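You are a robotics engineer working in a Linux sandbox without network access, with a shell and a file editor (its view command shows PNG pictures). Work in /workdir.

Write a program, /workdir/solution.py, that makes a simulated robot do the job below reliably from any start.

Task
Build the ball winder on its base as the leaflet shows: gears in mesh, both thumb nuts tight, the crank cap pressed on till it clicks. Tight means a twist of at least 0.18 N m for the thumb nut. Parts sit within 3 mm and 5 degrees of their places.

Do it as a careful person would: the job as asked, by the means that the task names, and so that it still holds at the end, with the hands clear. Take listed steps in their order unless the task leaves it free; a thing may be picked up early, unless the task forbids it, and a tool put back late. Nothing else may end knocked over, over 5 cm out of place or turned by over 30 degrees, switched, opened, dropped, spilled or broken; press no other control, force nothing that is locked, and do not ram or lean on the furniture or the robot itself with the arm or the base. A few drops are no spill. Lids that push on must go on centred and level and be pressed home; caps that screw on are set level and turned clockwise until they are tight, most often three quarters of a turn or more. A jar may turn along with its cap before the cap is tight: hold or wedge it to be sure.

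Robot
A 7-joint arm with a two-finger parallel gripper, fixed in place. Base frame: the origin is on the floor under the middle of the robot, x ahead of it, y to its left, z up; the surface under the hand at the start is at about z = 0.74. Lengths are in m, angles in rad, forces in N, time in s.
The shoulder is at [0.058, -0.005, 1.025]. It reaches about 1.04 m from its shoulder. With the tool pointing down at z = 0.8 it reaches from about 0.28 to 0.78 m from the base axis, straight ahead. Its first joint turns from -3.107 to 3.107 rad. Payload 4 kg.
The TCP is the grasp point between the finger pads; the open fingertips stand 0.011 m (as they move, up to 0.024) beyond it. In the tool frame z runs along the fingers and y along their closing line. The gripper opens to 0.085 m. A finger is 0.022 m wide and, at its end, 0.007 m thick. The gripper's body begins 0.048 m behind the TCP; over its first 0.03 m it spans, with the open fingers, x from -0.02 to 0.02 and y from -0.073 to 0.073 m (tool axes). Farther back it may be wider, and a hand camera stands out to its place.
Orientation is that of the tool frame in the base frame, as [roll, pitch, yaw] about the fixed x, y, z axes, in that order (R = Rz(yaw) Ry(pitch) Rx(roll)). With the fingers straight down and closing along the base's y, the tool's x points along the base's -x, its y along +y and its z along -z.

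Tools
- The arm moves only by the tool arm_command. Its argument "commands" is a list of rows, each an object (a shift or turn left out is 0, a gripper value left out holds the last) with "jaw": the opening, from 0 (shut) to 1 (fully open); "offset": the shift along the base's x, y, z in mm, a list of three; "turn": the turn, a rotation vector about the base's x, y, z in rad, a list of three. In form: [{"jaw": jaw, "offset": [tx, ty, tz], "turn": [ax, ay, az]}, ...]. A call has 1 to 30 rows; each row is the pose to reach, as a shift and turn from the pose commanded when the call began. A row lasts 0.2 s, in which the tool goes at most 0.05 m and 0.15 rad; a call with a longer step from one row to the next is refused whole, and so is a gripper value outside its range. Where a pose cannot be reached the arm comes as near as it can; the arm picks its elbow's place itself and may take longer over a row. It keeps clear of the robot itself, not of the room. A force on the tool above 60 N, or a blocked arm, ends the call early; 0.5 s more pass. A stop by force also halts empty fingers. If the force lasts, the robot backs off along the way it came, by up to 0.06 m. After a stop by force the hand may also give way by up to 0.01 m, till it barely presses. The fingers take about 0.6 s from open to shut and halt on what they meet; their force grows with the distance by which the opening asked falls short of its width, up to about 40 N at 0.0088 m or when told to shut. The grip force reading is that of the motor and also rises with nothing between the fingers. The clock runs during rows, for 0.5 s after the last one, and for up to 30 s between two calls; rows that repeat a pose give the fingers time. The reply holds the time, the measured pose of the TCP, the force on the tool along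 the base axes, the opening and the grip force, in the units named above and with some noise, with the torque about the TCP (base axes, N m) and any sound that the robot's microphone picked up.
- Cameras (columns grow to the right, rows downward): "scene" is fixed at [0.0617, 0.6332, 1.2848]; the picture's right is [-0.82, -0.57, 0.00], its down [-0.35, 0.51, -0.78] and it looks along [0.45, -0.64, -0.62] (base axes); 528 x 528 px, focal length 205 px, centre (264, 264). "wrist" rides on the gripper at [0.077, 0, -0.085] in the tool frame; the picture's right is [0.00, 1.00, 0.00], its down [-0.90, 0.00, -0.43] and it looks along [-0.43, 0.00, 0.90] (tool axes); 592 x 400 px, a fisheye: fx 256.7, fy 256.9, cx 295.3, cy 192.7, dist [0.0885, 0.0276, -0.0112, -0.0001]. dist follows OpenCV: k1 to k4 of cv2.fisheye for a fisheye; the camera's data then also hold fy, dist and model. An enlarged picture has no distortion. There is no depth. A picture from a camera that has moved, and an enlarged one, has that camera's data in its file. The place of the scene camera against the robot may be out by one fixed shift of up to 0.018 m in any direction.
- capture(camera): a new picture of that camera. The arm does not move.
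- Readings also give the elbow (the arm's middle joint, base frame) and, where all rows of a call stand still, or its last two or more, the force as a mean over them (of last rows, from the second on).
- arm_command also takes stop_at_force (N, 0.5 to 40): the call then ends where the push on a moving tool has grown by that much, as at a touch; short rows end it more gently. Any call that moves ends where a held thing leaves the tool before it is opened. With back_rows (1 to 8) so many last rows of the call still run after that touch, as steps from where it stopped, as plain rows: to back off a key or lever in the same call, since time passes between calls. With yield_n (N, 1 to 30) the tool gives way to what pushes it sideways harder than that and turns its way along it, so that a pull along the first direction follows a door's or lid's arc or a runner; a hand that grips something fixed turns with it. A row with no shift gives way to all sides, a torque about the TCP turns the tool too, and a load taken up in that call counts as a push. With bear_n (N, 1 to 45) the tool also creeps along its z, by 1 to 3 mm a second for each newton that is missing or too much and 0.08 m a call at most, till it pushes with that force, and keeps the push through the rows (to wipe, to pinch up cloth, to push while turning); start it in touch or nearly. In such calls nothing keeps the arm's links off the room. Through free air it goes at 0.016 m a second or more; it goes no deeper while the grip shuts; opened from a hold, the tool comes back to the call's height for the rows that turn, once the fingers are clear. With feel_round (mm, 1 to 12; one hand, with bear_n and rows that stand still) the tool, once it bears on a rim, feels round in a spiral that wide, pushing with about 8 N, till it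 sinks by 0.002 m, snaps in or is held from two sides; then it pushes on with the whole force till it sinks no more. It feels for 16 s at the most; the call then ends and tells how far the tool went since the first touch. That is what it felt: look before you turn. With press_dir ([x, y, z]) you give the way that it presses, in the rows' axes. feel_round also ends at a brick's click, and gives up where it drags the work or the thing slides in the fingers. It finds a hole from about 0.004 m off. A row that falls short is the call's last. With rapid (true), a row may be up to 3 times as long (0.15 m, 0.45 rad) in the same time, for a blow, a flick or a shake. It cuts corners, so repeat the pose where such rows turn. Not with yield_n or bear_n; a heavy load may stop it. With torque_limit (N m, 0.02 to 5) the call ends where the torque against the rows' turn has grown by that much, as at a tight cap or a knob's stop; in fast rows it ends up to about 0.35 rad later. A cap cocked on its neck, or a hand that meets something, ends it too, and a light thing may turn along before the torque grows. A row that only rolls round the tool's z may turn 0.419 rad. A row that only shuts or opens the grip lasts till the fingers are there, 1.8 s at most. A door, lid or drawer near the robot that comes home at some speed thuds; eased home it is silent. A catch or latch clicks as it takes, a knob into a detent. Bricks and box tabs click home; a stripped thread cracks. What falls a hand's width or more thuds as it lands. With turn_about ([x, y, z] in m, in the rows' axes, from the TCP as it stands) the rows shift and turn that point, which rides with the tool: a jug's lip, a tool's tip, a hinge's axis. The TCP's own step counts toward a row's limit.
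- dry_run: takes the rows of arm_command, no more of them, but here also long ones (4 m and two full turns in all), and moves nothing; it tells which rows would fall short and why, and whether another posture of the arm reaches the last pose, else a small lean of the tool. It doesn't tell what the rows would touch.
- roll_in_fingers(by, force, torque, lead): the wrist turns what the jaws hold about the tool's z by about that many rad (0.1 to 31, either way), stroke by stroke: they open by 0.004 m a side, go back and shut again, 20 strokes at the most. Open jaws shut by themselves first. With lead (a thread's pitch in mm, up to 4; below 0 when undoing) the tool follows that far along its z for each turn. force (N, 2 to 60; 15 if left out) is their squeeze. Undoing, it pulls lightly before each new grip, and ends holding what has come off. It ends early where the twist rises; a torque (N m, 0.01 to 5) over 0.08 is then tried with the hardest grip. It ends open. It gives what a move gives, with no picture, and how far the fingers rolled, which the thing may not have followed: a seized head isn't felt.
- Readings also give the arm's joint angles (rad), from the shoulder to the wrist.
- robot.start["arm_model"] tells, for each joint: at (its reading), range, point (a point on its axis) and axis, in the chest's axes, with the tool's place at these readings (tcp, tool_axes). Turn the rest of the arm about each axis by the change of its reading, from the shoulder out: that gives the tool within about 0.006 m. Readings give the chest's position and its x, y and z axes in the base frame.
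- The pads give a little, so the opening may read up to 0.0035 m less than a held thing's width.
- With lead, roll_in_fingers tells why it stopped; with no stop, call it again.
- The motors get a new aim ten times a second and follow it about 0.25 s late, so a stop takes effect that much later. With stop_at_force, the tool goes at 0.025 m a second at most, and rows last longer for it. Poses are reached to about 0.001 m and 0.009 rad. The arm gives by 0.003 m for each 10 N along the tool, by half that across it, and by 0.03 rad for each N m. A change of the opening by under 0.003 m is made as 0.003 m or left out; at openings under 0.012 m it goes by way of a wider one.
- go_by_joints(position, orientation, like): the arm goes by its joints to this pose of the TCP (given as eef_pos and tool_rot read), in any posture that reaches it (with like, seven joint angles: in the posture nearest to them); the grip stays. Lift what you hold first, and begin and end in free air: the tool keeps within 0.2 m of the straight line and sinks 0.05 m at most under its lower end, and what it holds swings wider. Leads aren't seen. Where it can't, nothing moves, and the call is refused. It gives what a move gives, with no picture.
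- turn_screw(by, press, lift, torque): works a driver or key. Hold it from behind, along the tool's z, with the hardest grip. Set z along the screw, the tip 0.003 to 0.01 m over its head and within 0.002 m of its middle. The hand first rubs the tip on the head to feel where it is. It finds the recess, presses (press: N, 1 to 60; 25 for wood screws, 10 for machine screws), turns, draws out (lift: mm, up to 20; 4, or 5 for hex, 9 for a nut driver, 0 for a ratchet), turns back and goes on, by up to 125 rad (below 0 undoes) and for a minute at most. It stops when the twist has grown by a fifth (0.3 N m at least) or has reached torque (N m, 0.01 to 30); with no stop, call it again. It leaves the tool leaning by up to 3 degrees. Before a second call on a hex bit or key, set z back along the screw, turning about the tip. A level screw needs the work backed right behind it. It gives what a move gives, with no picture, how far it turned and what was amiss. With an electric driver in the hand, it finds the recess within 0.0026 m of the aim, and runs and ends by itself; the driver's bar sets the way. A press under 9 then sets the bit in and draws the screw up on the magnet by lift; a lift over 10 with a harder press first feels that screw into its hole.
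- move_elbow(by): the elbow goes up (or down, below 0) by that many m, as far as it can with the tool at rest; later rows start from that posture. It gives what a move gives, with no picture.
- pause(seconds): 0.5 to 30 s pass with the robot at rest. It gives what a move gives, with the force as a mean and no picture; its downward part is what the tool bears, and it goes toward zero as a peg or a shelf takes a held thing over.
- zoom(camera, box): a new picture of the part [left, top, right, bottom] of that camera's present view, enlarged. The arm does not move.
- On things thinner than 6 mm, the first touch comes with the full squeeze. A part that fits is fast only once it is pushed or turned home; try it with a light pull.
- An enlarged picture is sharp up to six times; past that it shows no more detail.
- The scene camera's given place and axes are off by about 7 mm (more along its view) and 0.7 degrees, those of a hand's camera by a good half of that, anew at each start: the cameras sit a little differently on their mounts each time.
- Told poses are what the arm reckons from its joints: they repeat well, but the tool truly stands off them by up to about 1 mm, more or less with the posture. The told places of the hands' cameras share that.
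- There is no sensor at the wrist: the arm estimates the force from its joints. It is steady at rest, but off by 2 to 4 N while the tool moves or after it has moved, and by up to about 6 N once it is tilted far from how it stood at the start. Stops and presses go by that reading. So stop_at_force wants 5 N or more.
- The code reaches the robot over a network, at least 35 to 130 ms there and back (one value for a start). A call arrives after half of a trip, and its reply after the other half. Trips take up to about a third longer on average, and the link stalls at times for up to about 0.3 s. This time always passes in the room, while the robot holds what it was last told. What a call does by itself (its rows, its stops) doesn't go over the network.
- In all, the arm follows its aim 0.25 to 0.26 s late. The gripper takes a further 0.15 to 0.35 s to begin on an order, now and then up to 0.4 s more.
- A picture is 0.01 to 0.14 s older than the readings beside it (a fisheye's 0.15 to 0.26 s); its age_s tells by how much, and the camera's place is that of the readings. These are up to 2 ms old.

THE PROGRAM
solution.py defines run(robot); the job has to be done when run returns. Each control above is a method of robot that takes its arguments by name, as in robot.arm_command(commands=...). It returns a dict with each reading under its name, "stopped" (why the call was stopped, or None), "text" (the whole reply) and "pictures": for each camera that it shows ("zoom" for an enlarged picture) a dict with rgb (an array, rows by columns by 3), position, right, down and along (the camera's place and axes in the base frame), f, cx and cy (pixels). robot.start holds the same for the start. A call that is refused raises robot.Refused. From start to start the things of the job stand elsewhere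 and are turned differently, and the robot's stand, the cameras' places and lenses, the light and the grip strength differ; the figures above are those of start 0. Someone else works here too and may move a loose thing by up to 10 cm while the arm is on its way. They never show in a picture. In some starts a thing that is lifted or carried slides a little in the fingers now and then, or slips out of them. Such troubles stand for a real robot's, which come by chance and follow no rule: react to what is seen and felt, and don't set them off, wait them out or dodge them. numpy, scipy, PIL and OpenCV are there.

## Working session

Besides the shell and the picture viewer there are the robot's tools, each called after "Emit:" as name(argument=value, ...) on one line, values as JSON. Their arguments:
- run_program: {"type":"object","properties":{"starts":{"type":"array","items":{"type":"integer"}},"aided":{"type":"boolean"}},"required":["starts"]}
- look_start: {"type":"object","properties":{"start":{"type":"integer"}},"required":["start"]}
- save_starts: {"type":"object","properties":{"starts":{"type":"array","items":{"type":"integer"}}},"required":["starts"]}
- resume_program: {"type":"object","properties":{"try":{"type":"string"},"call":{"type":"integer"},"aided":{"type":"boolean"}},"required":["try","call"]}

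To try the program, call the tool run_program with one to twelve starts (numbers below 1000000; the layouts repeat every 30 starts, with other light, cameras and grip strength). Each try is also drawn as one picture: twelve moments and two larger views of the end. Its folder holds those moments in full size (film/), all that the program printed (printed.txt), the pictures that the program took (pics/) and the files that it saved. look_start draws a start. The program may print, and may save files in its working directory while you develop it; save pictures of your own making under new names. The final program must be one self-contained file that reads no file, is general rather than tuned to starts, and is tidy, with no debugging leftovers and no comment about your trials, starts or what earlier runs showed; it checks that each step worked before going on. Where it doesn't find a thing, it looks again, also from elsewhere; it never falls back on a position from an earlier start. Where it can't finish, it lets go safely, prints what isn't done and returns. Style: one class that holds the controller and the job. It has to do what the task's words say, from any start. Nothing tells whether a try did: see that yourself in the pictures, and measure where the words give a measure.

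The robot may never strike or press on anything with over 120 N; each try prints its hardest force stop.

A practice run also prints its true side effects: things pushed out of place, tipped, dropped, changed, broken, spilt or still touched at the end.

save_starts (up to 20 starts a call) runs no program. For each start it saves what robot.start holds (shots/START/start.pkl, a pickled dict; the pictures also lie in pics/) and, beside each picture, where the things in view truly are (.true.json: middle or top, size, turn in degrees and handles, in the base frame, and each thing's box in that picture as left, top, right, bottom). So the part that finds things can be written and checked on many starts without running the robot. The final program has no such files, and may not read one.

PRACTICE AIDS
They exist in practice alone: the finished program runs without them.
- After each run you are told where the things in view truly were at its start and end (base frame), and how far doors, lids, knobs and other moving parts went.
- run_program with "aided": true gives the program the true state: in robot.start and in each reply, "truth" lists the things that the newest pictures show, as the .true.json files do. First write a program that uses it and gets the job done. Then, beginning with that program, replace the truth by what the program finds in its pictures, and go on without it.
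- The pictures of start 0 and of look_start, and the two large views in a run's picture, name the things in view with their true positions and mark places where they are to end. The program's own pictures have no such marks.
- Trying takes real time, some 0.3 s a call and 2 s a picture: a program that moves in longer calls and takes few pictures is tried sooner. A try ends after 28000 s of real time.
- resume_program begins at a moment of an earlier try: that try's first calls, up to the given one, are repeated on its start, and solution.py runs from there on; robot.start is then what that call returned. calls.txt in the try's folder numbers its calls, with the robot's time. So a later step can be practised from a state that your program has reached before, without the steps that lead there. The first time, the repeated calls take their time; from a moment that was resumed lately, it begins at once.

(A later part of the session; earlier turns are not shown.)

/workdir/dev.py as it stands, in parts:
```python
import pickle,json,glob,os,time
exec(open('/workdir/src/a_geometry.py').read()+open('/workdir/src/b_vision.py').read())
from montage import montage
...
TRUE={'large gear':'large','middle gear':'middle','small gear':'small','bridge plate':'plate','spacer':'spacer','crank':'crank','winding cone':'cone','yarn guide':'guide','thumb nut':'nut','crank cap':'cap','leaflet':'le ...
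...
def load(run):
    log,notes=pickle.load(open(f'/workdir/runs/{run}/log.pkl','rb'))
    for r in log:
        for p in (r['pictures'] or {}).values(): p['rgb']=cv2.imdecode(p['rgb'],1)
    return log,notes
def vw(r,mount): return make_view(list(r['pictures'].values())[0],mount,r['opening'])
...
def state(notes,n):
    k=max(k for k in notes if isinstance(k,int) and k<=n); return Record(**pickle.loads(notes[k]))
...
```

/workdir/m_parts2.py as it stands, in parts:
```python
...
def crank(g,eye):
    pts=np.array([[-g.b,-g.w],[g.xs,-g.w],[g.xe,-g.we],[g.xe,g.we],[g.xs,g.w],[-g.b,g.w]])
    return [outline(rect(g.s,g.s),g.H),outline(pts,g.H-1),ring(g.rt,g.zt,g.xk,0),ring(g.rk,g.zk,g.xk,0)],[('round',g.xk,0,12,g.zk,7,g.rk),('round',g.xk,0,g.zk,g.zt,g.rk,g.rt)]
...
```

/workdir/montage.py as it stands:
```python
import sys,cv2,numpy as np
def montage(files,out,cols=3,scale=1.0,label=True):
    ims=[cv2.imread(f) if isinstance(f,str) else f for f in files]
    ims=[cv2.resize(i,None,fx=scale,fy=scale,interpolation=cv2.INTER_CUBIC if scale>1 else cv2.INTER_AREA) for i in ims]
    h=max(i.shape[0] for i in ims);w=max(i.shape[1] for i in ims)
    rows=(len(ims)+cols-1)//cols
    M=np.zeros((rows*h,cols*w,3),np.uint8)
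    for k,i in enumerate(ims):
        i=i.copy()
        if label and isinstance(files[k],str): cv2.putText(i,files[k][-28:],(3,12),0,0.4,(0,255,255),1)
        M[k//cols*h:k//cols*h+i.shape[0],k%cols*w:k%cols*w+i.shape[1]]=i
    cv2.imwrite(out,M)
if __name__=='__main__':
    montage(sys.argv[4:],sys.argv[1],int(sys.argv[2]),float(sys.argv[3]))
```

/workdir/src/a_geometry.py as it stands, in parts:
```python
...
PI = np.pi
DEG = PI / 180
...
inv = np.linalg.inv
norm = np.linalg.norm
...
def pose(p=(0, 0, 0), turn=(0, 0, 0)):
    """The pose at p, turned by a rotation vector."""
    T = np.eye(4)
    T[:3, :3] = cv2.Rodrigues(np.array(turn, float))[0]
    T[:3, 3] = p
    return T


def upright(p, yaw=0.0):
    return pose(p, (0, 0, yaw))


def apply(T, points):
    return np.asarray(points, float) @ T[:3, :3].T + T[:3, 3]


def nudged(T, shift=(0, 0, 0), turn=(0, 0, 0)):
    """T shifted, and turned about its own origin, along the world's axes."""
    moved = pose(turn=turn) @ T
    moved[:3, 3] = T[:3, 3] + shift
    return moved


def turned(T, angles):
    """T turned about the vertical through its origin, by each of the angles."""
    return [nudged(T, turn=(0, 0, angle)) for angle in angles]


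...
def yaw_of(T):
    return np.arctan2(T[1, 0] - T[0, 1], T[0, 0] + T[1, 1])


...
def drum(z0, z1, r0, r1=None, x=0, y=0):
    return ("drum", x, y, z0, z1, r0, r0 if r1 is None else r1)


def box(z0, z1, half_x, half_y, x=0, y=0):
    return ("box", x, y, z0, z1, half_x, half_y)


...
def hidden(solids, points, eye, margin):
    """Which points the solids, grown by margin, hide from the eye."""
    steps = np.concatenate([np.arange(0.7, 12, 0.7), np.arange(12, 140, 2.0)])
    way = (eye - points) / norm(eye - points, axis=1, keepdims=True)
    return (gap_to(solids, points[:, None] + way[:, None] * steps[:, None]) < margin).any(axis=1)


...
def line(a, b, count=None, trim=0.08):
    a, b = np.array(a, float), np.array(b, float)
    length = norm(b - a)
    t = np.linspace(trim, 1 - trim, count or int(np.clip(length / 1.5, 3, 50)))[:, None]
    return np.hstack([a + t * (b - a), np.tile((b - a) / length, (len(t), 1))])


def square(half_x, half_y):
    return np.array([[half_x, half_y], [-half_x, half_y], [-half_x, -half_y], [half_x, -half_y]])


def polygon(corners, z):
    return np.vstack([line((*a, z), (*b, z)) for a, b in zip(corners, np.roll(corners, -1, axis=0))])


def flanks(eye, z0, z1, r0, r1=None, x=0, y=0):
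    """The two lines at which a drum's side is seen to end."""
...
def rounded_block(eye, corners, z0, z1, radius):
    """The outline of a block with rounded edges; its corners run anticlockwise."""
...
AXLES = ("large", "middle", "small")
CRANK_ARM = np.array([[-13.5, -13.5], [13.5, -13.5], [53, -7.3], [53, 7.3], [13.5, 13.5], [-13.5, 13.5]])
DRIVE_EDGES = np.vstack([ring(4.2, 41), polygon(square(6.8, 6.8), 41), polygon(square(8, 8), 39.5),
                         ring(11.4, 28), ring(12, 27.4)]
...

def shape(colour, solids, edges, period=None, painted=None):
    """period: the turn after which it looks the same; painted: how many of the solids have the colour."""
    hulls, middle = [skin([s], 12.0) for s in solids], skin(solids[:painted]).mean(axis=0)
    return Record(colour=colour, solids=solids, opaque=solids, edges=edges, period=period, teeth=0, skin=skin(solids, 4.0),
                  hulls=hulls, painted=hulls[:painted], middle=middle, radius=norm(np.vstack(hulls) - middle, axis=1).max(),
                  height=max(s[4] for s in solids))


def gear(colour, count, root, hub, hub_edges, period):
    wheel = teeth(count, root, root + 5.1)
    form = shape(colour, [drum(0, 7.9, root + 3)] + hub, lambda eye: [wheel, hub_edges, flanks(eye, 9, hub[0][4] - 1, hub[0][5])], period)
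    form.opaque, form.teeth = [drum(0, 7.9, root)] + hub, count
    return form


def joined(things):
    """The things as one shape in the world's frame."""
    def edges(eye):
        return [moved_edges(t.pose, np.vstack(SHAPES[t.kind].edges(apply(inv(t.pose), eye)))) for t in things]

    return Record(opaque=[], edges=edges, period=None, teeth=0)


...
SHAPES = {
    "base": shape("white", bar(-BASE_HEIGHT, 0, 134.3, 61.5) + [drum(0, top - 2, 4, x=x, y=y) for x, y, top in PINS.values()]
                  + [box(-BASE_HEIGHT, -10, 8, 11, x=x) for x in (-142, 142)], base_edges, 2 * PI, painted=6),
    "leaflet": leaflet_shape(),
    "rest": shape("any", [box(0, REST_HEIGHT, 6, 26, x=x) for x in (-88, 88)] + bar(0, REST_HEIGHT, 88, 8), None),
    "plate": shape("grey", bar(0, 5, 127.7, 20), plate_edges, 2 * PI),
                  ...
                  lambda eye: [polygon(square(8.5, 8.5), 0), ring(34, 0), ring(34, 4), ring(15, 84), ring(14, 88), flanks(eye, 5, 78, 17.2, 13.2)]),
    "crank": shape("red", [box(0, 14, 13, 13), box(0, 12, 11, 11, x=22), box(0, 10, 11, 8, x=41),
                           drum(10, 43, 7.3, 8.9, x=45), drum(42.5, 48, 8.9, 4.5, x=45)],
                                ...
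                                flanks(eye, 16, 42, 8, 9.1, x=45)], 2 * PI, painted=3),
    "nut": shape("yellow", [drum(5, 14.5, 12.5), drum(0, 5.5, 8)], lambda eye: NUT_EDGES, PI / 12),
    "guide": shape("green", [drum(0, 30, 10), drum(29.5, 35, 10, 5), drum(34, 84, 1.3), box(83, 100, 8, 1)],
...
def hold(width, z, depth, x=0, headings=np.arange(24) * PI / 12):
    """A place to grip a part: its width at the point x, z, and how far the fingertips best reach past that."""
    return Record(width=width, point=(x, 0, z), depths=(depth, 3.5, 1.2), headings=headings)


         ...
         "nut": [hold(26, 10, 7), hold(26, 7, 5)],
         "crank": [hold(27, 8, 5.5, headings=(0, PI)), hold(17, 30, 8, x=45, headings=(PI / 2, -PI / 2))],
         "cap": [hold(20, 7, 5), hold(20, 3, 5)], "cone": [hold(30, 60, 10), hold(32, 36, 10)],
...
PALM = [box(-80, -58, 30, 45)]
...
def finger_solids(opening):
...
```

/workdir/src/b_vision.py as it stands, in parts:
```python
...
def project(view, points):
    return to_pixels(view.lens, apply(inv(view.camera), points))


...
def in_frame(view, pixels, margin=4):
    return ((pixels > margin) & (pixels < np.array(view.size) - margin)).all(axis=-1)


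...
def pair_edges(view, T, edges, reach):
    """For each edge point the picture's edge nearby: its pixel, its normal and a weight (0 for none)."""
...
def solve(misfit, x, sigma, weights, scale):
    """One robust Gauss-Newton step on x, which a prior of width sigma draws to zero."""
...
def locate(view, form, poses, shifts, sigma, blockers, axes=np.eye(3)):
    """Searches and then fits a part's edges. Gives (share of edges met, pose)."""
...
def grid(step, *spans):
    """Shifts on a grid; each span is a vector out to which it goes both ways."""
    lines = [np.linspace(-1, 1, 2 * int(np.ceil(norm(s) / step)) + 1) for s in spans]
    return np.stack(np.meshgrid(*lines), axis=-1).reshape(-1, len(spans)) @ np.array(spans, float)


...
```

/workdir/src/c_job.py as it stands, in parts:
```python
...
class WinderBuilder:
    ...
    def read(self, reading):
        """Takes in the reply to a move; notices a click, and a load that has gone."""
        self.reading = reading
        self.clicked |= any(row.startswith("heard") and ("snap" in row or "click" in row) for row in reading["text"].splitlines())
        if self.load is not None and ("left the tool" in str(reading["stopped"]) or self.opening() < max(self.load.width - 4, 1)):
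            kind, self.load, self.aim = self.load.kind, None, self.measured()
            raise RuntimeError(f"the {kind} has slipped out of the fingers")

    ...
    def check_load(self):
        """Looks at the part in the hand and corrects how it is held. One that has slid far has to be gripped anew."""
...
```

View /tmp/m.png

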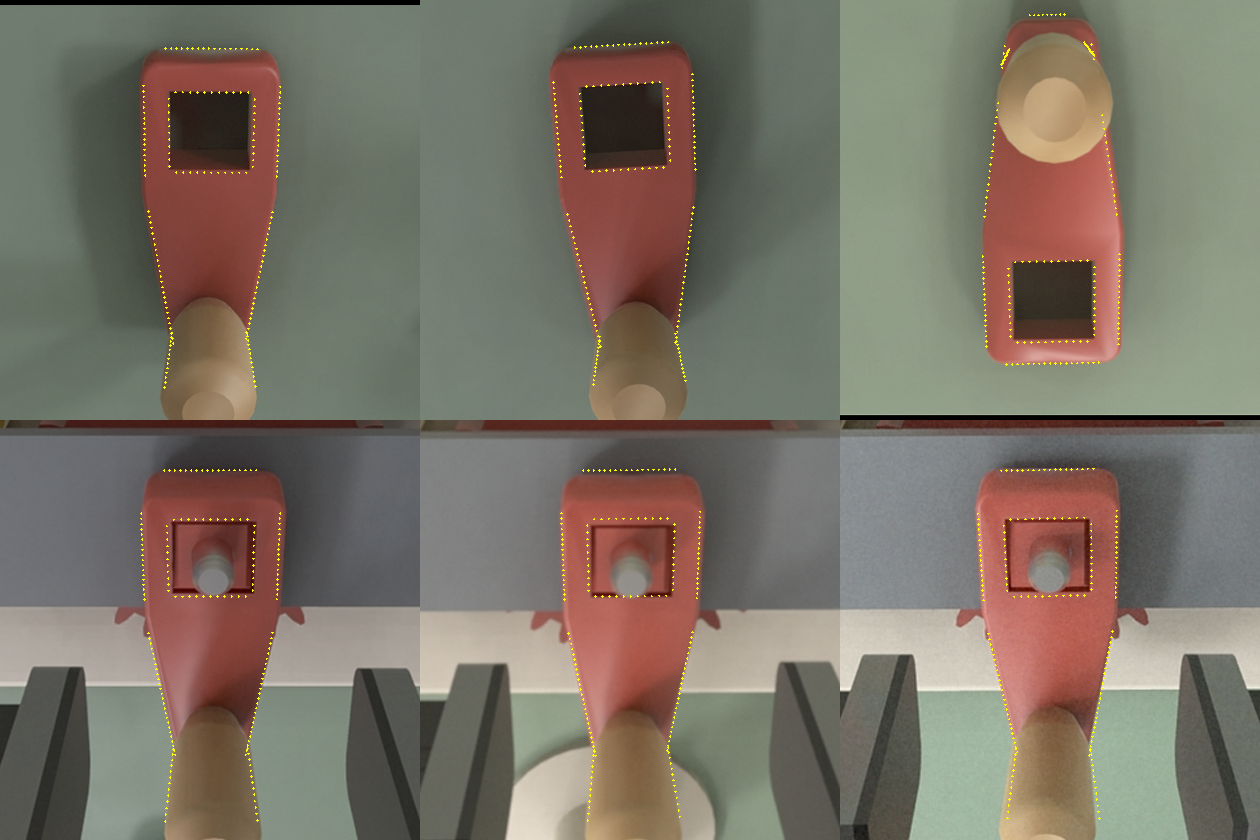

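```bash
cd /workdir; cat > /tmp/cr2.py <<'E'
from dev import *
cs=pickle.load(open('/tmp/crank.pkl','rb'))
cs=[x for x in cs if x.true and x.true['tilt']==0]
names='hole top front half shoulder tip tiphalf tiptop rad k0 k1 kx'.split()
p=np.array([8.3,14.3,-13.3,13.4,13.5,53,7.5,10.5,2.5,7.8,9.1,45.])
def gen(p,eye):
    hole,top,front,half,sh,tip,th,tt,r,k0,k1,kx=p
    C=np.array([(x,s*(y-r),z) for x,y,t in ((front+r,half,top),(sh-r,half,top),(tip-r,th,tt)) for s in(-1,1) for z in (r,t-r)])
    h=ConvexHull(np.vstack([C,eye])); E=[]
    for f,eq in sorted(((sorted(f),tuple(eq)) for f,eq in zip(h.simplices,h.equations) if len(C) in f)):
        o=r*np.array(eq[:3]); E.append(line(C[f[0]]+o,C[f[1]]+o,10,0.1))
    for z in (0,top):
        q=square(hole,hole); E+=[line((*a,z),(*b,z),10) for a,b in zip(q,np.roll(q,-1,axis=0))]
    E.append(flanks(eye,16,42,k0,k1,x=kx))
    return np.vstack(E)
OP=[box(0,13.6,1.6,12,x=s*10.1) for s in(-1,1)]+[box(0,13.6,11,1.6,y=s*10.1) for s in(-1,1)]+[box(0,11,10,9,x=21),box(0,9,10,6,x=41),drum(10,43,7.3,8.7,x=45),drum(42.5,48,8.7,4.5,x=45)]
for x in cs:
    x.T0=x.T.copy()
    if x.what in('held','load'):
        x.T=upright(x.T[:3,3],yaw_of(x.T)) if x.what=='held' else x.T
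for it,reach in enumerate((5,4,3,3,2,2,2)):
    H=np.diag(1/np.full(len(p),3.)**2); g=np.zeros(len(p)); back=[]; shares={}
    for x in cs:
        v=x.view; eye=apply(inv(x.T),v.camera[:3,3]); E=gen(p,eye); ok=in_frame(v,project(v,apply(x.T,E[:,:3])))
        for solids,B,m in [(OP,x.T,-0.25),(finger_solids(v.opening)+PALM,v.tool,0.8)]:
            ok&=~hidden(solids,apply(inv(B)@x.T,E[:,:3]),apply(inv(B),v.camera[:3,3]),m)
        tg,nm,w=pair_edges(v,x.T,E[ok],reach)
        def f(p,d):
            e=gen(p,eye)
            if len(e)!=len(E): e=E
            return ((project(v,apply(nudged(x.T,d[:3],(0,0,d[3]/30)),e[ok,:3]))-tg)*nm).sum(1)
        r0=f(p,np.zeros(4)); shares.setdefault(x.what,[]).append(np.mean((abs(r0)<1)&(w>0)))
        A=np.column_stack([(f(p+1e-3*e,np.zeros(4))-r0)/1e-3 for e in np.eye(len(p))]); A[abs(A)>50]=0
        B=np.column_stack([(f(p,1e-3*e)-r0)/1e-3 for e in np.eye(4)])
        W=0.25*w/(1+(r0/(0.5*reach))**2)**2
        sz=0.3 if x.what in('examine','held') else 1.0
        D=B.T@(B*W[:,None])+np.diag([.1,.1,1/sz**2,.1]); gb=B.T@(W*r0)+np.array([0,0,(x.T[2,3]-x.T0[2,3])/sz**2,0]); Cc=A.T@(B*W[:,None])
        H+=A.T@(A*W[:,None])-Cc@np.linalg.solve(D,Cc.T); g+=A.T@(W*r0)-Cc@np.linalg.solve(D,gb); back.append((D,gb,Cc))
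    dp=-np.linalg.solve(H,g); p=p+dp
    for x,(D,gb,Cc) in zip(cs,back):
        d=-np.linalg.solve(D,gb+Cc.T@dp); x.T=nudged(x.T,d[:3],(0,0,d[3]/30))
    print(it,{k:round(np.mean(s),2) for k,s in shares.items()},dict(zip(names,p.round(2).tolist())))
for w in('examine','held','load','confirm'):
    d=np.array([x.T[:3,:3].T@(np.array(x.true['centre'])*1000-x.T[:3,3]) for x in cs if x.what==w]); print(w,len(d),np.median(d,axis=0),d.std(axis=0), 'moved',np.median([x.T0[:3,:3].T@(x.T-x.T0)[:3,3] for x in cs if x.what==w],axis=0))
E
python /tmp/cr2.py
```

```text
0 {'examine': np.float64(0.29), 'held': np.float64(0.33), 'load': np.float64(0.35)} {'hole': 8.29, 'top': 13.65, 'front': -13.39, 'half': 13.49, 'shoulder': 15.21, 'tip': 52.99, 'tiphalf': 7.51, 'tiptop': 10.05, 'rad': 2.35, 'k0': 7.99, 'k1': 9.27, 'kx': 45.01}
1 {'examine': np.float64(0.44), 'held': np.float64(0.6), 'load': np.float64(0.58)} {'hole': 8.29, 'top': 13.43, 'front': -13.38, 'half': 13.52, 'shoulder': 15.83, 'tip': 52.97, 'tiphalf': 7.51, 'tiptop': 9.77, 'rad': 2.14, 'k0': 8.09, 'k1': 9.32, 'kx': 45.02}
2 {'examine': np.float64(0.52), 'held': np.float64(0.69), 'load': np.float64(0.65)} {'hole': 8.3, 'top': 13.37, 'front': -13.33, 'half': 13.5, 'shoulder': 15.96, 'tip': 52.95, 'tiphalf': 7.52, 'tiptop': 9.51, 'rad': 1.95, 'k0': 8.12, 'k1': 9.34, 'kx': 45.02}
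3 {'examine': np.float64(0.56), 'held': np.float64(0.71), 'load': np.float64(0.68)} {'hole': 8.3, 'top': 13.32, 'front': -13.29, 'half': 13.47, 'shoulder': 16.03, 'tip': 52.94, 'tiphalf': 7.53, 'tiptop': 9.28, 'rad': 1.79, 'k0': 8.14, 'k1': 9.35, 'kx': 44.99}
4 {'examine': np.float64(0.59), 'held': np.float64(0.71), 'load': np.float64(0.7)} {'hole': 8.31, 'top': 13.31, 'front': -13.27, 'half': 13.46, 'shoulder': 16.03, 'tip': 52.94, 'tiphalf': 7.55, 'tiptop': 9.14, 'rad': 1.72, 'k0': 8.16, 'k1': 9.34, 'kx': 44.98}
5 {'examine': np.float64(0.6), 'held': np.float64(0.71), 'load': np.float64(0.71)} {'hole': 8.31, 'top': 13.29, 'front': -13.25, 'half': 13.44, 'shoulder': 15.94, 'tip': 52.94, 'tiphalf': 7.54, 'tiptop': 9.03, 'rad': 1.62, 'k0': 8.16, 'k1': 9.34, 'kx': 44.95}
6 {'examine': np.float64(0.6), 'held': np.float64(0.7), 'load': np.float64(0.71)} {'hole': 8.31, 'top': 13.27, 'front': -13.24, 'half': 13.43, 'shoulder': 15.87, 'tip': 52.93, 'tiphalf': 7.54, 'tiptop': 8.93, 'rad': 1.55, 'k0': 8.16, 'k1': 9.34, 'kx': 44.92}
examine 21 [20.21 -0.06 24.03] [0.55 0.42 0.04] moved [ 0.11  0.24 -0.03]
held 21 [20.6   0.16 23.95] [0.61 0.49 0.1 ] moved [ 0.2  -0.19  0.03]
load 30 [20.42 -0.39 23.82] [0.6  0.57 0.61] moved [0.11 0.13 0.15]
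confirm 0 nan nan moved nan
numpy/_core/fromnumeric.py:3860: RuntimeWarning: Mean of empty slice.
  return _methods._mean(a, axis=axis, dtype=dtype,
numpy/_core/_methods.py:144: RuntimeWarning: invalid value encountered in scalar divide
  ret = ret.dtype.type(ret / rcount)
numpy/_core/_methods.py:222: RuntimeWarning: Degrees of freedom <= 0 for slice
  ret = _var(a, axis=axis, dtype=dtype, out=out, ddof=ddof,
numpy/_core/_methods.py:180: RuntimeWarning: invalid value encountered in divide
  arrmean = um.true_divide(arrmean, div, out=arrmean,
numpy/_core/_methods.py:214: RuntimeWarning: invalid value encountered in scalar divide
  ret = ret.dtype.type(ret / rcount)
```

```bash
cd /workdir; cat >> /tmp/cr2.py <<'E'
ims=[]
for x in [x for x in cs if x.what=='examine'][1:3]+[x for x in cs if x.what=='held'][1:3]+[x for x in cs if x.what=='load'][2:6:2]:
    v=x.view; p0=project(v,apply(x.T,(14,0,12))); h=int(36*v.lens.focal[0]/norm(x.T[:3,3]-v.camera[:3,3]))
    im=(255*(np.clip(bgr(v)/255.,0,1)**0.6)).astype(np.uint8); k=420/(2*h)
    M=np.array([[k,0,210-k*p0[0]],[0,k,210-k*p0[1]]]); im=cv2.warpAffine(im,M,(420,420),flags=cv2.INTER_CUBIC)
    E=gen(p,apply(inv(x.T),v.camera[:3,3])); ok=np.ones(len(E),bool)
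    for solids,B,m in [(OP,x.T,-0.25),(finger_solids(v.opening)+PALM,v.tool,0.8)]:
        ok&=~hidden(solids,apply(inv(B)@x.T,E[:,:3]),apply(inv(B),v.camera[:3,3]),m)
    tg,nm,w=pair_edges(v,x.T,E[ok],2); px=project(v,apply(x.T,E[ok,:3])); good=(abs(((px-tg)*nm).sum(1))<1)&(w>0)
    for q,g in zip(px@M[:,:2].T+M[:,2],good): cv2.circle(im,(int(q[0]*8),int(q[1]*8)),9,(0,255,255) if g else (255,80,0),-1,shift=3)
    ims.append(im)
montage(ims,'/tmp/m.png',3,1)
E
sed -i 's/for w in(.examine.,.held.,.load.,.confirm.)/for w in("examine","held","load")/; s/enumerate((5,4,3,3,2,2,2))/enumerate((5,4,3,3,3,3,2,2,2,2,2,2))/' /tmp/cr2.py; python /tmp/cr2.py | tail -4
```

```text
11 {'examine': np.float64(0.62), 'held': np.float64(0.68), 'load': np.float64(0.71)} {'hole': 8.32, 'top': 13.17, 'front': -13.2, 'half': 13.35, 'shoulder': 15.68, 'tip': 52.89, 'tiphalf': 7.51, 'tiptop': 8.75, 'rad': 1.16, 'k0': 8.17, 'k1': 9.34, 'kx': 44.74}
examine 21 [20.16 -0.09 24.02] [0.55 0.44 0.05] moved [ 0.14  0.28 -0.02]
held 21 [20.49  0.16 23.93] [0.59 0.48 0.09] moved [ 0.31 -0.19  0.01]
load 30 [20.37 -0.38 23.74] [0.59 0.57 0.62] moved [0.18 0.13 0.23]
```

View /tmp/m.png

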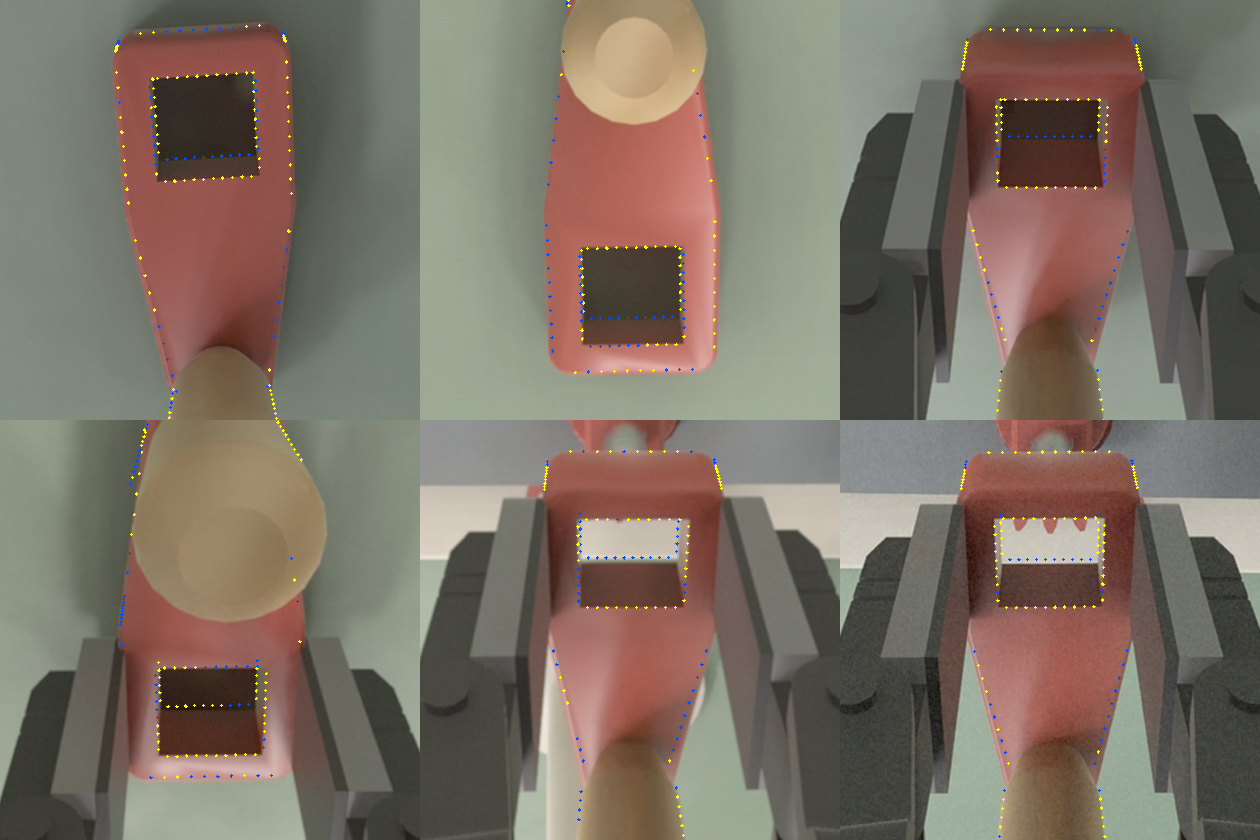

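```bash
cd /workdir; python - <<'E'
s=open('/tmp/cr2.py').read()
s=s.replace("k0 k1 kx'.split()","k0 k1 kx low'.split()").replace("p=np.array([8.3,14.3,-13.3,13.4,13.5,53,7.5,10.5,2.5,7.8,9.1,45.])","p=np.array([8.3,14,-13.5,13.5,15,54,8.8,10,2.2,8.1,9.3,45.,2])")
s=s.replace("k0,k1,kx=p","k0,k1,kx,low=p").replace("for z in (0,top):","for z in (low,top):").replace("box(0,13.6,1.6,12,x=s*10.1)","box(2.5,13.4,1.6,12,x=s*10.1)").replace("box(0,13.6,11,1.6,y=s*10.1)","box(2.5,13.4,11,1.6,y=s*10.1)")
open('/tmp/cr2.py','w').write(s)
E
python /tmp/cr2.py | tail -5
```

```text
10 {'examine': np.float64(0.78), 'held': np.float64(0.85), 'load': np.float64(0.87)} {'hole': 8.31, 'top': 13.06, 'front': -14.08, 'half': 13.5, 'shoulder': 21.4, 'tip': 54.26, 'tiphalf': 8.27, 'tiptop': 13.62, 'rad': 2.79, 'k0': 8.22, 'k1': 9.35, 'kx': 44.63, 'low': 1.17}
11 {'examine': np.float64(0.78), 'held': np.float64(0.85), 'load': np.float64(0.87)} {'hole': 8.31, 'top': 13.03, 'front': -14.09, 'half': 13.49, 'shoulder': 21.39, 'tip': 54.27, 'tiphalf': 8.27, 'tiptop': 13.57, 'rad': 2.75, 'k0': 8.22, 'k1': 9.35, 'kx': 44.61, 'low': 1.13}
examine 21 [20.12  0.01 23.99] [0.54 0.42 0.04] moved [0.17 0.24 0.01]
held 21 [20.51  0.13 23.92] [0.54 0.49 0.13] moved [ 0.43 -0.15  0.02]
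load 30 [20.33 -0.34 23.9 ] [0.53 0.57 0.59] moved [-0.08  0.11  0.16]
```

View /tmp/m.png

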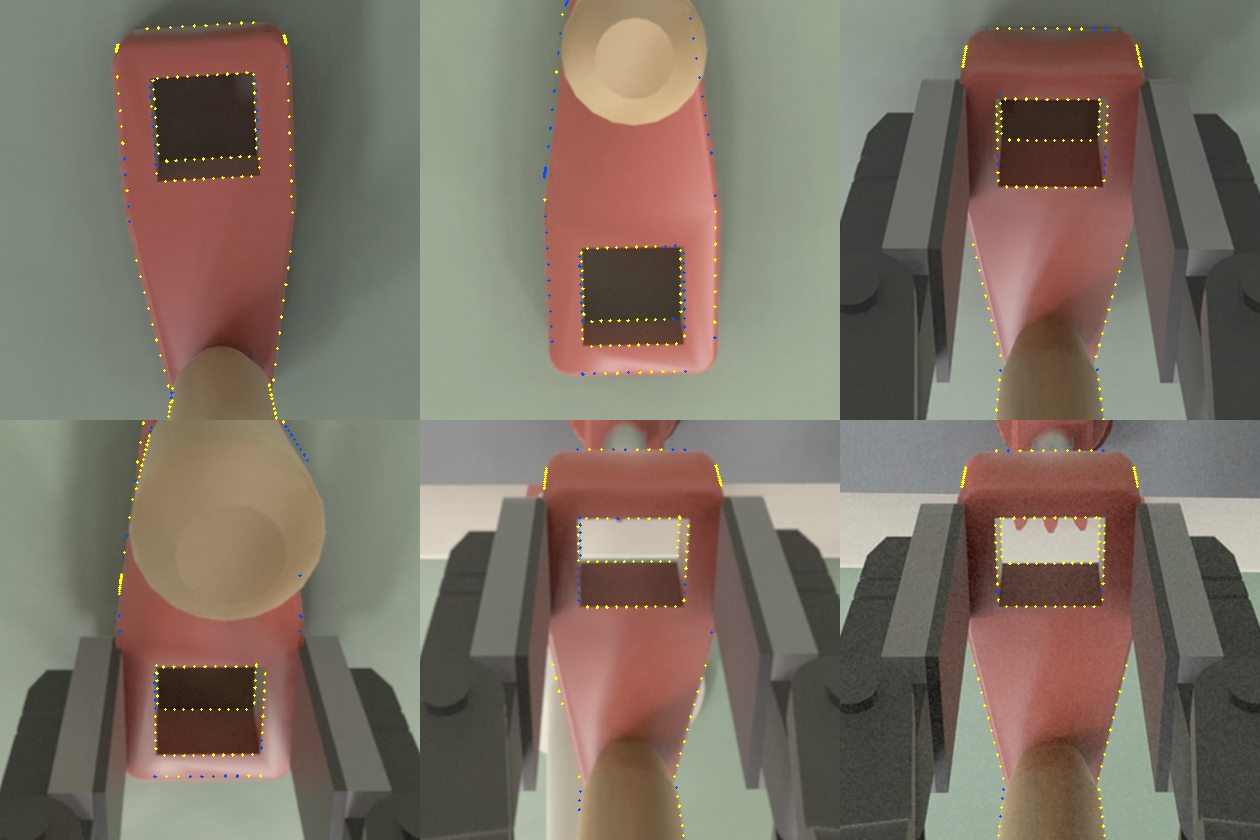

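```bash
cd /workdir; python - <<'E'
s=open('/tmp/cr2.py').read()
s=s.replace("p=np.array([8.3,14,-13.5,13.5,15,54,8.8,10,2.2,8.1,9.3,45.,2])","p=np.array([8.3,12,-13.5,13.5,14,54,8.8,12,2.,8.2,9.35,45.,0])").replace("for z in (low,top):","for z in (0,top):").replace("box(2.5,13.4,","box(0.3,11.8,")
s=s.replace("for x in cs:\n    x.T0=x.T.copy()","for x in cs:\n    x.T0=x.T.copy()\n    if x.what!='examine': x.T=nudged(x.T,-x.view.tool[:3,0]*-0.9)")
open('/tmp/cr2.py','w').write(s)
E
python /tmp/cr2.py | tail -15 | cut -c1-330
```

```text
0 {'examine': np.float64(0.16), 'held': np.float64(0.32), 'load': np.float64(0.32)} {'hole': 8.32, 'top': 11.98, 'front': -14.08, 'half': 13.69, 'shoulder': 18.64, 'tip': 54.25, 'tiphalf': 8.57, 'tiptop': 15.52, 'rad': 3.64, 'k0': 8.13, 'k1': 9.3, 'kx': 44.99, 'low': 0.0}
1 {'examine': np.float64(0.37), 'held': np.float64(0.46), 'load': np.float64(0.48)} {'hole': 8.34, 'top': 11.87, 'front': -14.37, 'half': 13.74, 'shoulder': 20.27, 'tip': 54.43, 'tiphalf': 8.45, 'tiptop': 16.5, 'rad': 4.14, 'k0': 8.13, 'k1': 9.34, 'kx': 45.03, 'low': 0.0}
2 {'examine': np.float64(0.5), 'held': np.float64(0.52), 'load': np.float64(0.54)} {'hole': 8.36, 'top': 11.81, 'front': -14.53, 'half': 13.73, 'shoulder': 21.34, 'tip': 54.5, 'tiphalf': 8.43, 'tiptop': 16.46, 'rad': 4.3, 'k0': 8.13, 'k1': 9.35, 'kx': 45.0, 'low': 0.0}
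3 {'examine': np.float64(0.57), 'held': np.float64(0.57), 'load': np.float64(0.57)} {'hole': 8.37, 'top': 11.82, 'front': -14.65, 'half': 13.73, 'shoulder': 22.24, 'tip': 54.52, 'tiphalf': 8.39, 'tiptop': 16.56, 'rad': 4.43, 'k0': 8.12, 'k1': 9.35, 'kx': 44.92, 'low': 0.0}
4 {'examine': np.float64(0.6), 'held': np.float64(0.58), 'load': np.float64(0.58)} {'hole': 8.37, 'top': 11.86, 'front': -14.69, 'half': 13.72, 'shoulder': 22.84, 'tip': 54.51, 'tiphalf': 8.33, 'tiptop': 16.61, 'rad': 4.4, 'k0': 8.11, 'k1': 9.35, 'kx': 44.84, 'low': 0.0}
5 {'examine': np.float64(0.64), 'held': np.float64(0.6), 'load': np.float64(0.58)} {'hole': 8.37, 'top': 11.9, 'front': -14.68, 'half': 13.69, 'shoulder': 23.22, 'tip': 54.48, 'tiphalf': 8.25, 'tiptop': 16.59, 'rad': 4.27, 'k0': 8.1, 'k1': 9.35, 'kx': 44.77, 'low': 0.0}
6 {'examine': np.float64(0.66), 'held': np.float64(0.62), 'load': np.float64(0.6)} {'hole': 8.38, 'top': 11.96, 'front': -14.67, 'half': 13.66, 'shoulder': 23.29, 'tip': 54.43, 'tiphalf': 8.21, 'tiptop': 16.49, 'rad': 4.15, 'k0': 8.1, 'k1': 9.34, 'kx': 44.73, 'low': 0.0}
7 {'examine': np.float64(0.66), 'held': np.float64(0.62), 'load': np.float64(0.61)} {'hole': 8.38, 'top': 12.01, 'front': -14.64, 'half': 13.63, 'shoulder': 23.28, 'tip': 54.39, 'tiphalf': 8.15, 'tiptop': 16.38, 'rad': 3.96, 'k0': 8.11, 'k1': 9.33, 'kx': 44.69, 'low': 0.0}
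8 {'examine': np.float64(0.67), 'held': np.float64(0.63), 'load': np.float64(0.62)} {'hole': 8.38, 'top': 12.04, 'front': -14.6, 'half': 13.6, 'shoulder': 23.19, 'tip': 54.34, 'tiphalf': 8.09, 'tiptop': 16.24, 'rad': 3.74, 'k0': 8.12, 'k1': 9.33, 'kx': 44.66, 'low': 0.0}
9 {'examine': np.float64(0.69), 'held': np.float64(0.63), 'load': np.float64(0.63)} {'hole': 8.38, 'top': 12.06, 'front': -14.55, 'half': 13.58, 'shoulder': 23.12, 'tip': 54.32, 'tiphalf': 8.02, 'tiptop': 16.12, 'rad': 3.53, 'k0': 8.13, 'k1': 9.33, 'kx': 44.65, 'low': 0.0}
10 {'examine': np.float64(0.69), 'held': np.float64(0.63), 'load': np.float64(0.63)} {'hole': 8.38, 'top': 12.08, 'front': -14.51, 'half': 13.56, 'shoulder': 23.06, 'tip': 54.31, 'tiphalf': 7.96, 'tiptop': 15.98, 'rad': 3.34, 'k0': 8.13, 'k1': 9.33, 'kx': 44.64, 'low': 0.0}
11 {'examine': np.float64(0.7), 'held': np.float64(0.64), 'load': np.float64(0.64)} {'hole': 8.38, 'top': 12.1, 'front': -14.47, 'half': 13.53, 'shoulder': 22.98, 'tip': 54.3, 'tiphalf': 7.92, 'tiptop': 15.79, 'rad': 3.16, 'k0': 8.14, 'k1': 9.33, 'kx': 44.64, 'low': 0.0}
examine 21 [19.92  0.06 24.  ] [0.55 0.43 0.04] moved [ 0.47  0.26 -0.  ]
held 21 [20.94  0.15 23.95] [0.92 0.69 0.09] moved [ 0.01 -0.21  0.  ]
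load 30 [20.47 -0.41 23.87] [0.86 0.59 0.62] moved [-0.03  0.09  0.15]
```

```bash
cd /workdir; python - <<'E'
s=open('/tmp/cr2.py').read()
s=s.replace("p=np.array([8.3,12,-13.5,13.5,14,54,8.8,12,2.,8.2,9.35,45.,0])","p=np.array([8.3,13.6,-13.8,13.5,17,54.2,8.5,12,2.5,8.2,9.35,45.,1.7])").replace("for z in (0,top):","for z in (low,top):").replace("box(0.3,11.8,","box(2.2,13.2,").replace("*-0.9)","*0)")
s=s.replace("g=np.zeros(len(p)); back","H[1,1]=1e8; g=np.zeros(len(p)); back")
open('/tmp/cr2.py','w').write(s)
E
python /tmp/cr2.py | tail -5 | cut -c1-330
```

```text
10 {'examine': np.float64(0.77), 'held': np.float64(0.84), 'load': np.float64(0.87)} {'hole': 8.29, 'top': 13.6, 'front': -13.99, 'half': 13.6, 'shoulder': 21.59, 'tip': 54.22, 'tiphalf': 8.27, 'tiptop': 14.75, 'rad': 3.31, 'k0': 8.16, 'k1': 9.29, 'kx': 44.38, 'low': 1.73}
11 {'examine': np.float64(0.77), 'held': np.float64(0.84), 'load': np.float64(0.87)} {'hole': 8.29, 'top': 13.6, 'front': -13.99, 'half': 13.6, 'shoulder': 21.59, 'tip': 54.22, 'tiphalf': 8.27, 'tiptop': 14.75, 'rad': 3.31, 'k0': 8.15, 'k1': 9.29, 'kx': 44.35, 'low': 1.73}
examine 21 [20.22 -0.08 23.98] [0.57 0.43 0.03] moved [-0.01  0.24  0.02]
held 21 [20.86  0.14 23.97] [0.68 0.51 0.1 ] moved [ 0.07 -0.19 -0.01]
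load 30 [20.54 -0.35 24.15] [0.52 0.57 0.55] moved [-0.31  0.11 -0.12]
```

```bash
cd /workdir; python - <<'E'
s=open('/tmp/cr2.py').read()
s=s.replace("p=np.array([8.3,13.6,-13.8,13.5,17,54.2,8.5,12,2.5,8.2,9.35,45.,1.7])","p=np.array([8.3,12,-14,13.5,19,54.2,8.5,12,2.2,8.2,9.35,45.,0])").replace("box(2.2,13.2,","box(0.5,11.6,").replace("*0)","*0.8)").replace("H[1,1]=1e8; ","H[1,1]=1e8 if it<6 else 0.1; ")
open('/tmp/cr2.py','w').write(s)
E
python /tmp/cr2.py | tail -11 | cut -c1-330 | sed 's/np.float64//g'
```

```text
4 {'examine': (0.71), 'held': (0.81), 'load': (0.84)} {'hole': 8.36, 'top': 12.0, 'front': -14.2, 'half': 13.38, 'shoulder': 20.48, 'tip': 54.34, 'tiphalf': 8.16, 'tiptop': 11.83, 'rad': 1.65, 'k0': 8.28, 'k1': 9.42, 'kx': 44.76, 'low': 0.03}
5 {'examine': (0.74), 'held': (0.82), 'load': (0.84)} {'hole': 8.36, 'top': 12.0, 'front': -14.21, 'half': 13.37, 'shoulder': 20.56, 'tip': 54.35, 'tiphalf': 8.16, 'tiptop': 11.75, 'rad': 1.63, 'k0': 8.28, 'k1': 9.41, 'kx': 44.7, 'low': 0.03}
6 {'examine': (0.76), 'held': (0.82), 'load': (0.85)} {'hole': 8.36, 'top': 12.2, 'front': -14.16, 'half': 13.36, 'shoulder': 20.67, 'tip': 54.32, 'tiphalf': 8.17, 'tiptop': 11.99, 'rad': 1.73, 'k0': 8.26, 'k1': 9.39, 'kx': 44.59, 'low': 0.23}
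7 {'examine': (0.77), 'held': (0.81), 'load': (0.85)} {'hole': 8.35, 'top': 12.31, 'front': -14.14, 'half': 13.36, 'shoulder': 20.79, 'tip': 54.31, 'tiphalf': 8.18, 'tiptop': 12.15, 'rad': 1.82, 'k0': 8.25, 'k1': 9.38, 'kx': 44.54, 'low': 0.35}
8 {'examine': (0.78), 'held': (0.81), 'load': (0.85)} {'hole': 8.35, 'top': 12.41, 'front': -14.13, 'half': 13.36, 'shoulder': 20.88, 'tip': 54.32, 'tiphalf': 8.18, 'tiptop': 12.27, 'rad': 1.89, 'k0': 8.25, 'k1': 9.37, 'kx': 44.51, 'low': 0.45}
9 {'examine': (0.78), 'held': (0.81), 'load': (0.85)} {'hole': 8.35, 'top': 12.47, 'front': -14.13, 'half': 13.36, 'shoulder': 20.97, 'tip': 54.33, 'tiphalf': 8.19, 'tiptop': 12.35, 'rad': 1.95, 'k0': 8.24, 'k1': 9.36, 'kx': 44.48, 'low': 0.52}
10 {'examine': (0.79), 'held': (0.81), 'load': (0.85)} {'hole': 8.34, 'top': 12.52, 'front': -14.12, 'half': 13.37, 'shoulder': 21.04, 'tip': 54.34, 'tiphalf': 8.2, 'tiptop': 12.42, 'rad': 2.01, 'k0': 8.23, 'k1': 9.36, 'kx': 44.45, 'low': 0.57}
11 {'examine': (0.79), 'held': (0.8), 'load': (0.85)} {'hole': 8.34, 'top': 12.56, 'front': -14.12, 'half': 13.37, 'shoulder': 21.12, 'tip': 54.34, 'tiphalf': 8.21, 'tiptop': 12.48, 'rad': 2.08, 'k0': 8.23, 'k1': 9.35, 'kx': 44.43, 'low': 0.62}
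examine 21 [20.02  0.03 24.02] [0.53 0.4  0.05] moved [ 0.34  0.27 -0.02]
held 21 [20.19  0.14 23.92] [0.66 0.47 0.1 ] moved [ 0.78 -0.15  0.01]
load 30 [20.3  -0.39 23.82] [0.57 0.58 0.63] moved [0.18 0.1  0.26]
```

View /tmp/m.png

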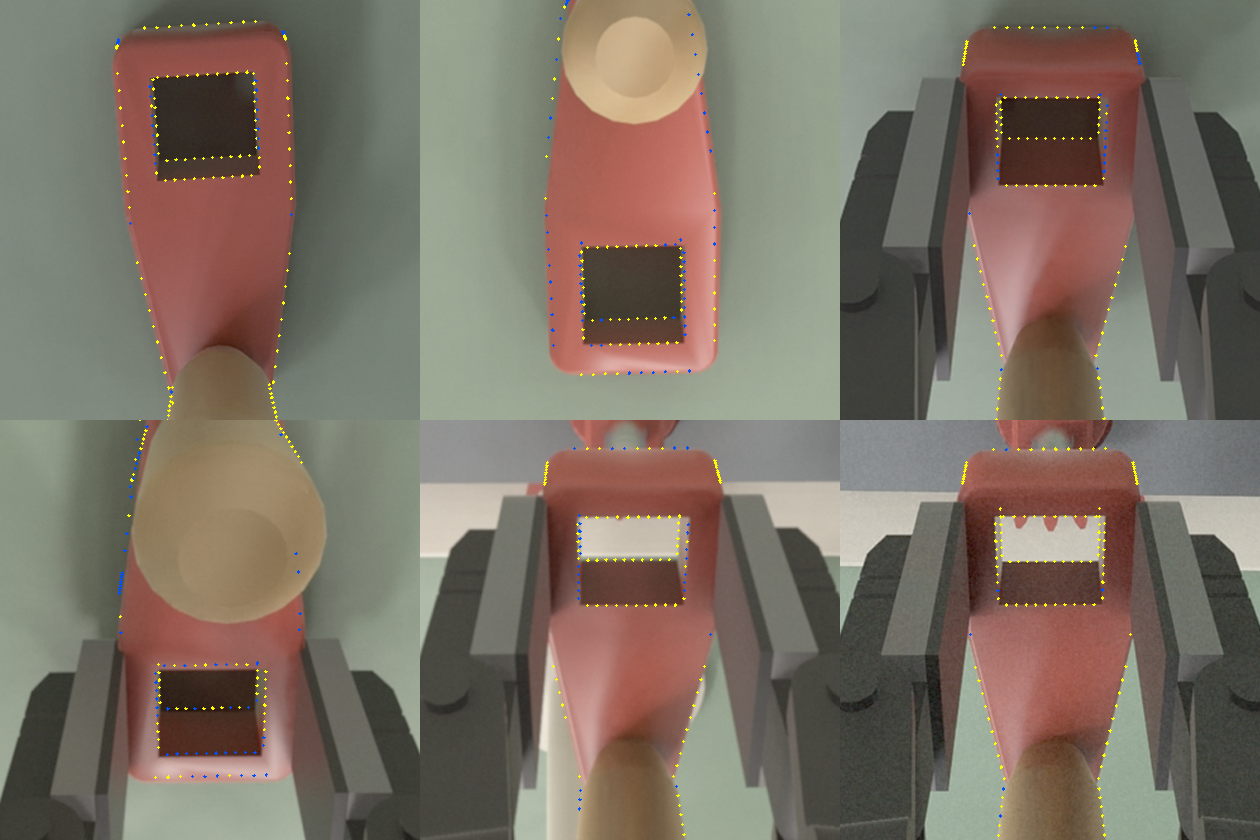

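```bash
cd /workdir; python - <<'E'
p='src/a_geometry.py'; s=open(p).read()
s=s.replace('''CRANK_ARM = np.array([[-13.5, -13.5], [13.5, -13.5], [53, -7.3], [53, 7.3], [13.5, 13.5], [-13.5, 13.5]])
''','''CRANK_ARM = np.array([[-14.1, -13.4], [19.3, -13.4], [54.3, -7.9], [54.3, 7.9], [19.3, 13.4], [-14.1, 13.4]])
CRANK_SOLIDS = [box(0, 12, 15, 13, x=1.5), box(0, 12, 9, 11, x=25), box(0, 12, 10.5, 8, x=43),
                drum(12, 43, 7.5, 9.1, x=45), drum(42.5, 48, 9.1, 4.5, x=45)]
CRANK_WALLS = [box(0.8, 11.8, *size) for s in (-1, 1) for size in ((1.6, 12, 10.1 * s, 0), (11, 1.6, 0, 10.1 * s))]
''')
s=s.replace('''def shape(colour, solids, edges, period=None, painted=None):
    """period: the turn after which it looks the same; painted: how many of the solids have the colour."""''','''def shape(colour, solids, edges, period=None, painted=None, opaque=None, teeth=0):
    """period: the turn after which it looks the same; painted: how many of the solids have the colour; opaque: what hides edges."""''')
s=s.replace("solids=solids, opaque=solids, edges=edges, period=period, teeth=0, skin","solids=solids, opaque=opaque or solids, edges=edges, period=period, teeth=teeth, skin")
old=s[s.index('    form = shape(colour, [drum(0, 7.9, root + 3)]'):s.index('def joined')]
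s=s.replace(old,'''    return shape(colour, [drum(0, 7.9, root + 3)] + hub, lambda eye: [wheel, hub_edges, flanks(eye, 9, hub[0][4] - 1, hub[0][5])],
                 period, opaque=[drum(0, 7.9, root)] + hub, teeth=count)


''')
old=s[s.index('    "crank": shape('):s.index('    "nut": shape(')]
s=s.replace(old,'''    "crank": shape("red", CRANK_SOLIDS, lambda eye: [polygon(square(8.33, 8.33), 0.3), polygon(square(8.33, 8.33), 12.3),
                                                     rounded_block(eye, CRANK_ARM, 0, 12.3, 1.9), flanks(eye, 16, 42, 8.2, 9.35, x=45)],
                   2 * PI, painted=3, opaque=CRANK_WALLS + CRANK_SOLIDS[1:]),
''')
s=s.replace('hold(27, 8, 5.5, headings=(0, PI))','hold(27, 7, 5, headings=(0, PI))')
open(p,'w').write(s)
E
cat > /tmp/ld.py <<'E'
from dev import *
import re,sys
exec(open('/workdir/src/c_job.py').read())
out=[]
say=lambda *a: out.append(a)
for d in sorted(sum([glob.glob(f'/workdir/runs/{a}*') for a in sys.argv[2:]],[])):
    run=d.split('/')[-1]; log,n=load(run); txt=open(d+'/say.txt').read(); w=None
    for m in re.finditer(r'\[(\d+)\] (held|load) (.*)',txt):
        c=int(m.group(1)); view=vw(log[c-1],n['mount'])
        if m.group(2)=='held':
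            s=state(n,c+1)
            if s.load is None: w=None; continue
            s0=state(n,c); kind=s.load.kind
            if sys.argv[1] not in (kind,'all'): w=None; continue
            w=WinderBuilder.__new__(WinderBuilder); w.load=state(n,c+1).load; form=SHAPES[kind]
            th=min([t for t in s0.loose if t.kind==kind],key=lambda t:norm((t.pose-view.tool)[:2,3]))
            prior=upright(th.pose[:3,3],yaw_of(view.tool@w.load.hold))
            w.load.share,T=locate(view, form, turned(prior, np.arange(-6, 6.1) * DEG if w.load.turns else [0]), grid(0.2, (2.5, 0, 0), (0, 2.5, 0)), [1, 1, 0.3, 0, 0, 0.05 * w.load.turns], [])
            w.load.hold=inv(view.tool)@T; line_=f'{run} {c} {kind} held {w.load.share:.2f}'; odd=sys.argv[1]!='all'
        elif w is not None:
            w.zoom_under=lambda *a: view; w.aim=view.tool; out.clear()
            try: w.check_load()
            except RuntimeError: pass
            T=view.tool@w.load.hold; tr=[t for t in log[c-1]['truth'] if TRUE.get(t['name'])==w.load.kind]
            mid=apply(T,(20.1*(w.load.kind=='crank'),0,SHAPES[w.load.kind].height/2))
            e=min((mid-np.array(t['centre'])*1000 for t in tr),key=norm) if tr else np.zeros(3)
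            if odd or len(out)>1 or norm(e)>2: print(line_,c,[[x.round(1).tolist() if hasattr(x,'shape') else x for x in o] for o in out],'err',view.tool[:3,:3].T.dot(e).round(1))
E
python /tmp/ld.py crank 029 030 | sed 's/np.float64//g' | cut -c1-200
```

```text
Traceback (most recent call last):
  File "/tmp/ld.py", line 16, in <module>
    th=min([t for t in s0.loose if t.kind==kind],key=lambda t:norm((t.pose-view.tool)[:2,3]))
ValueError: min() iterable argument is empty
```

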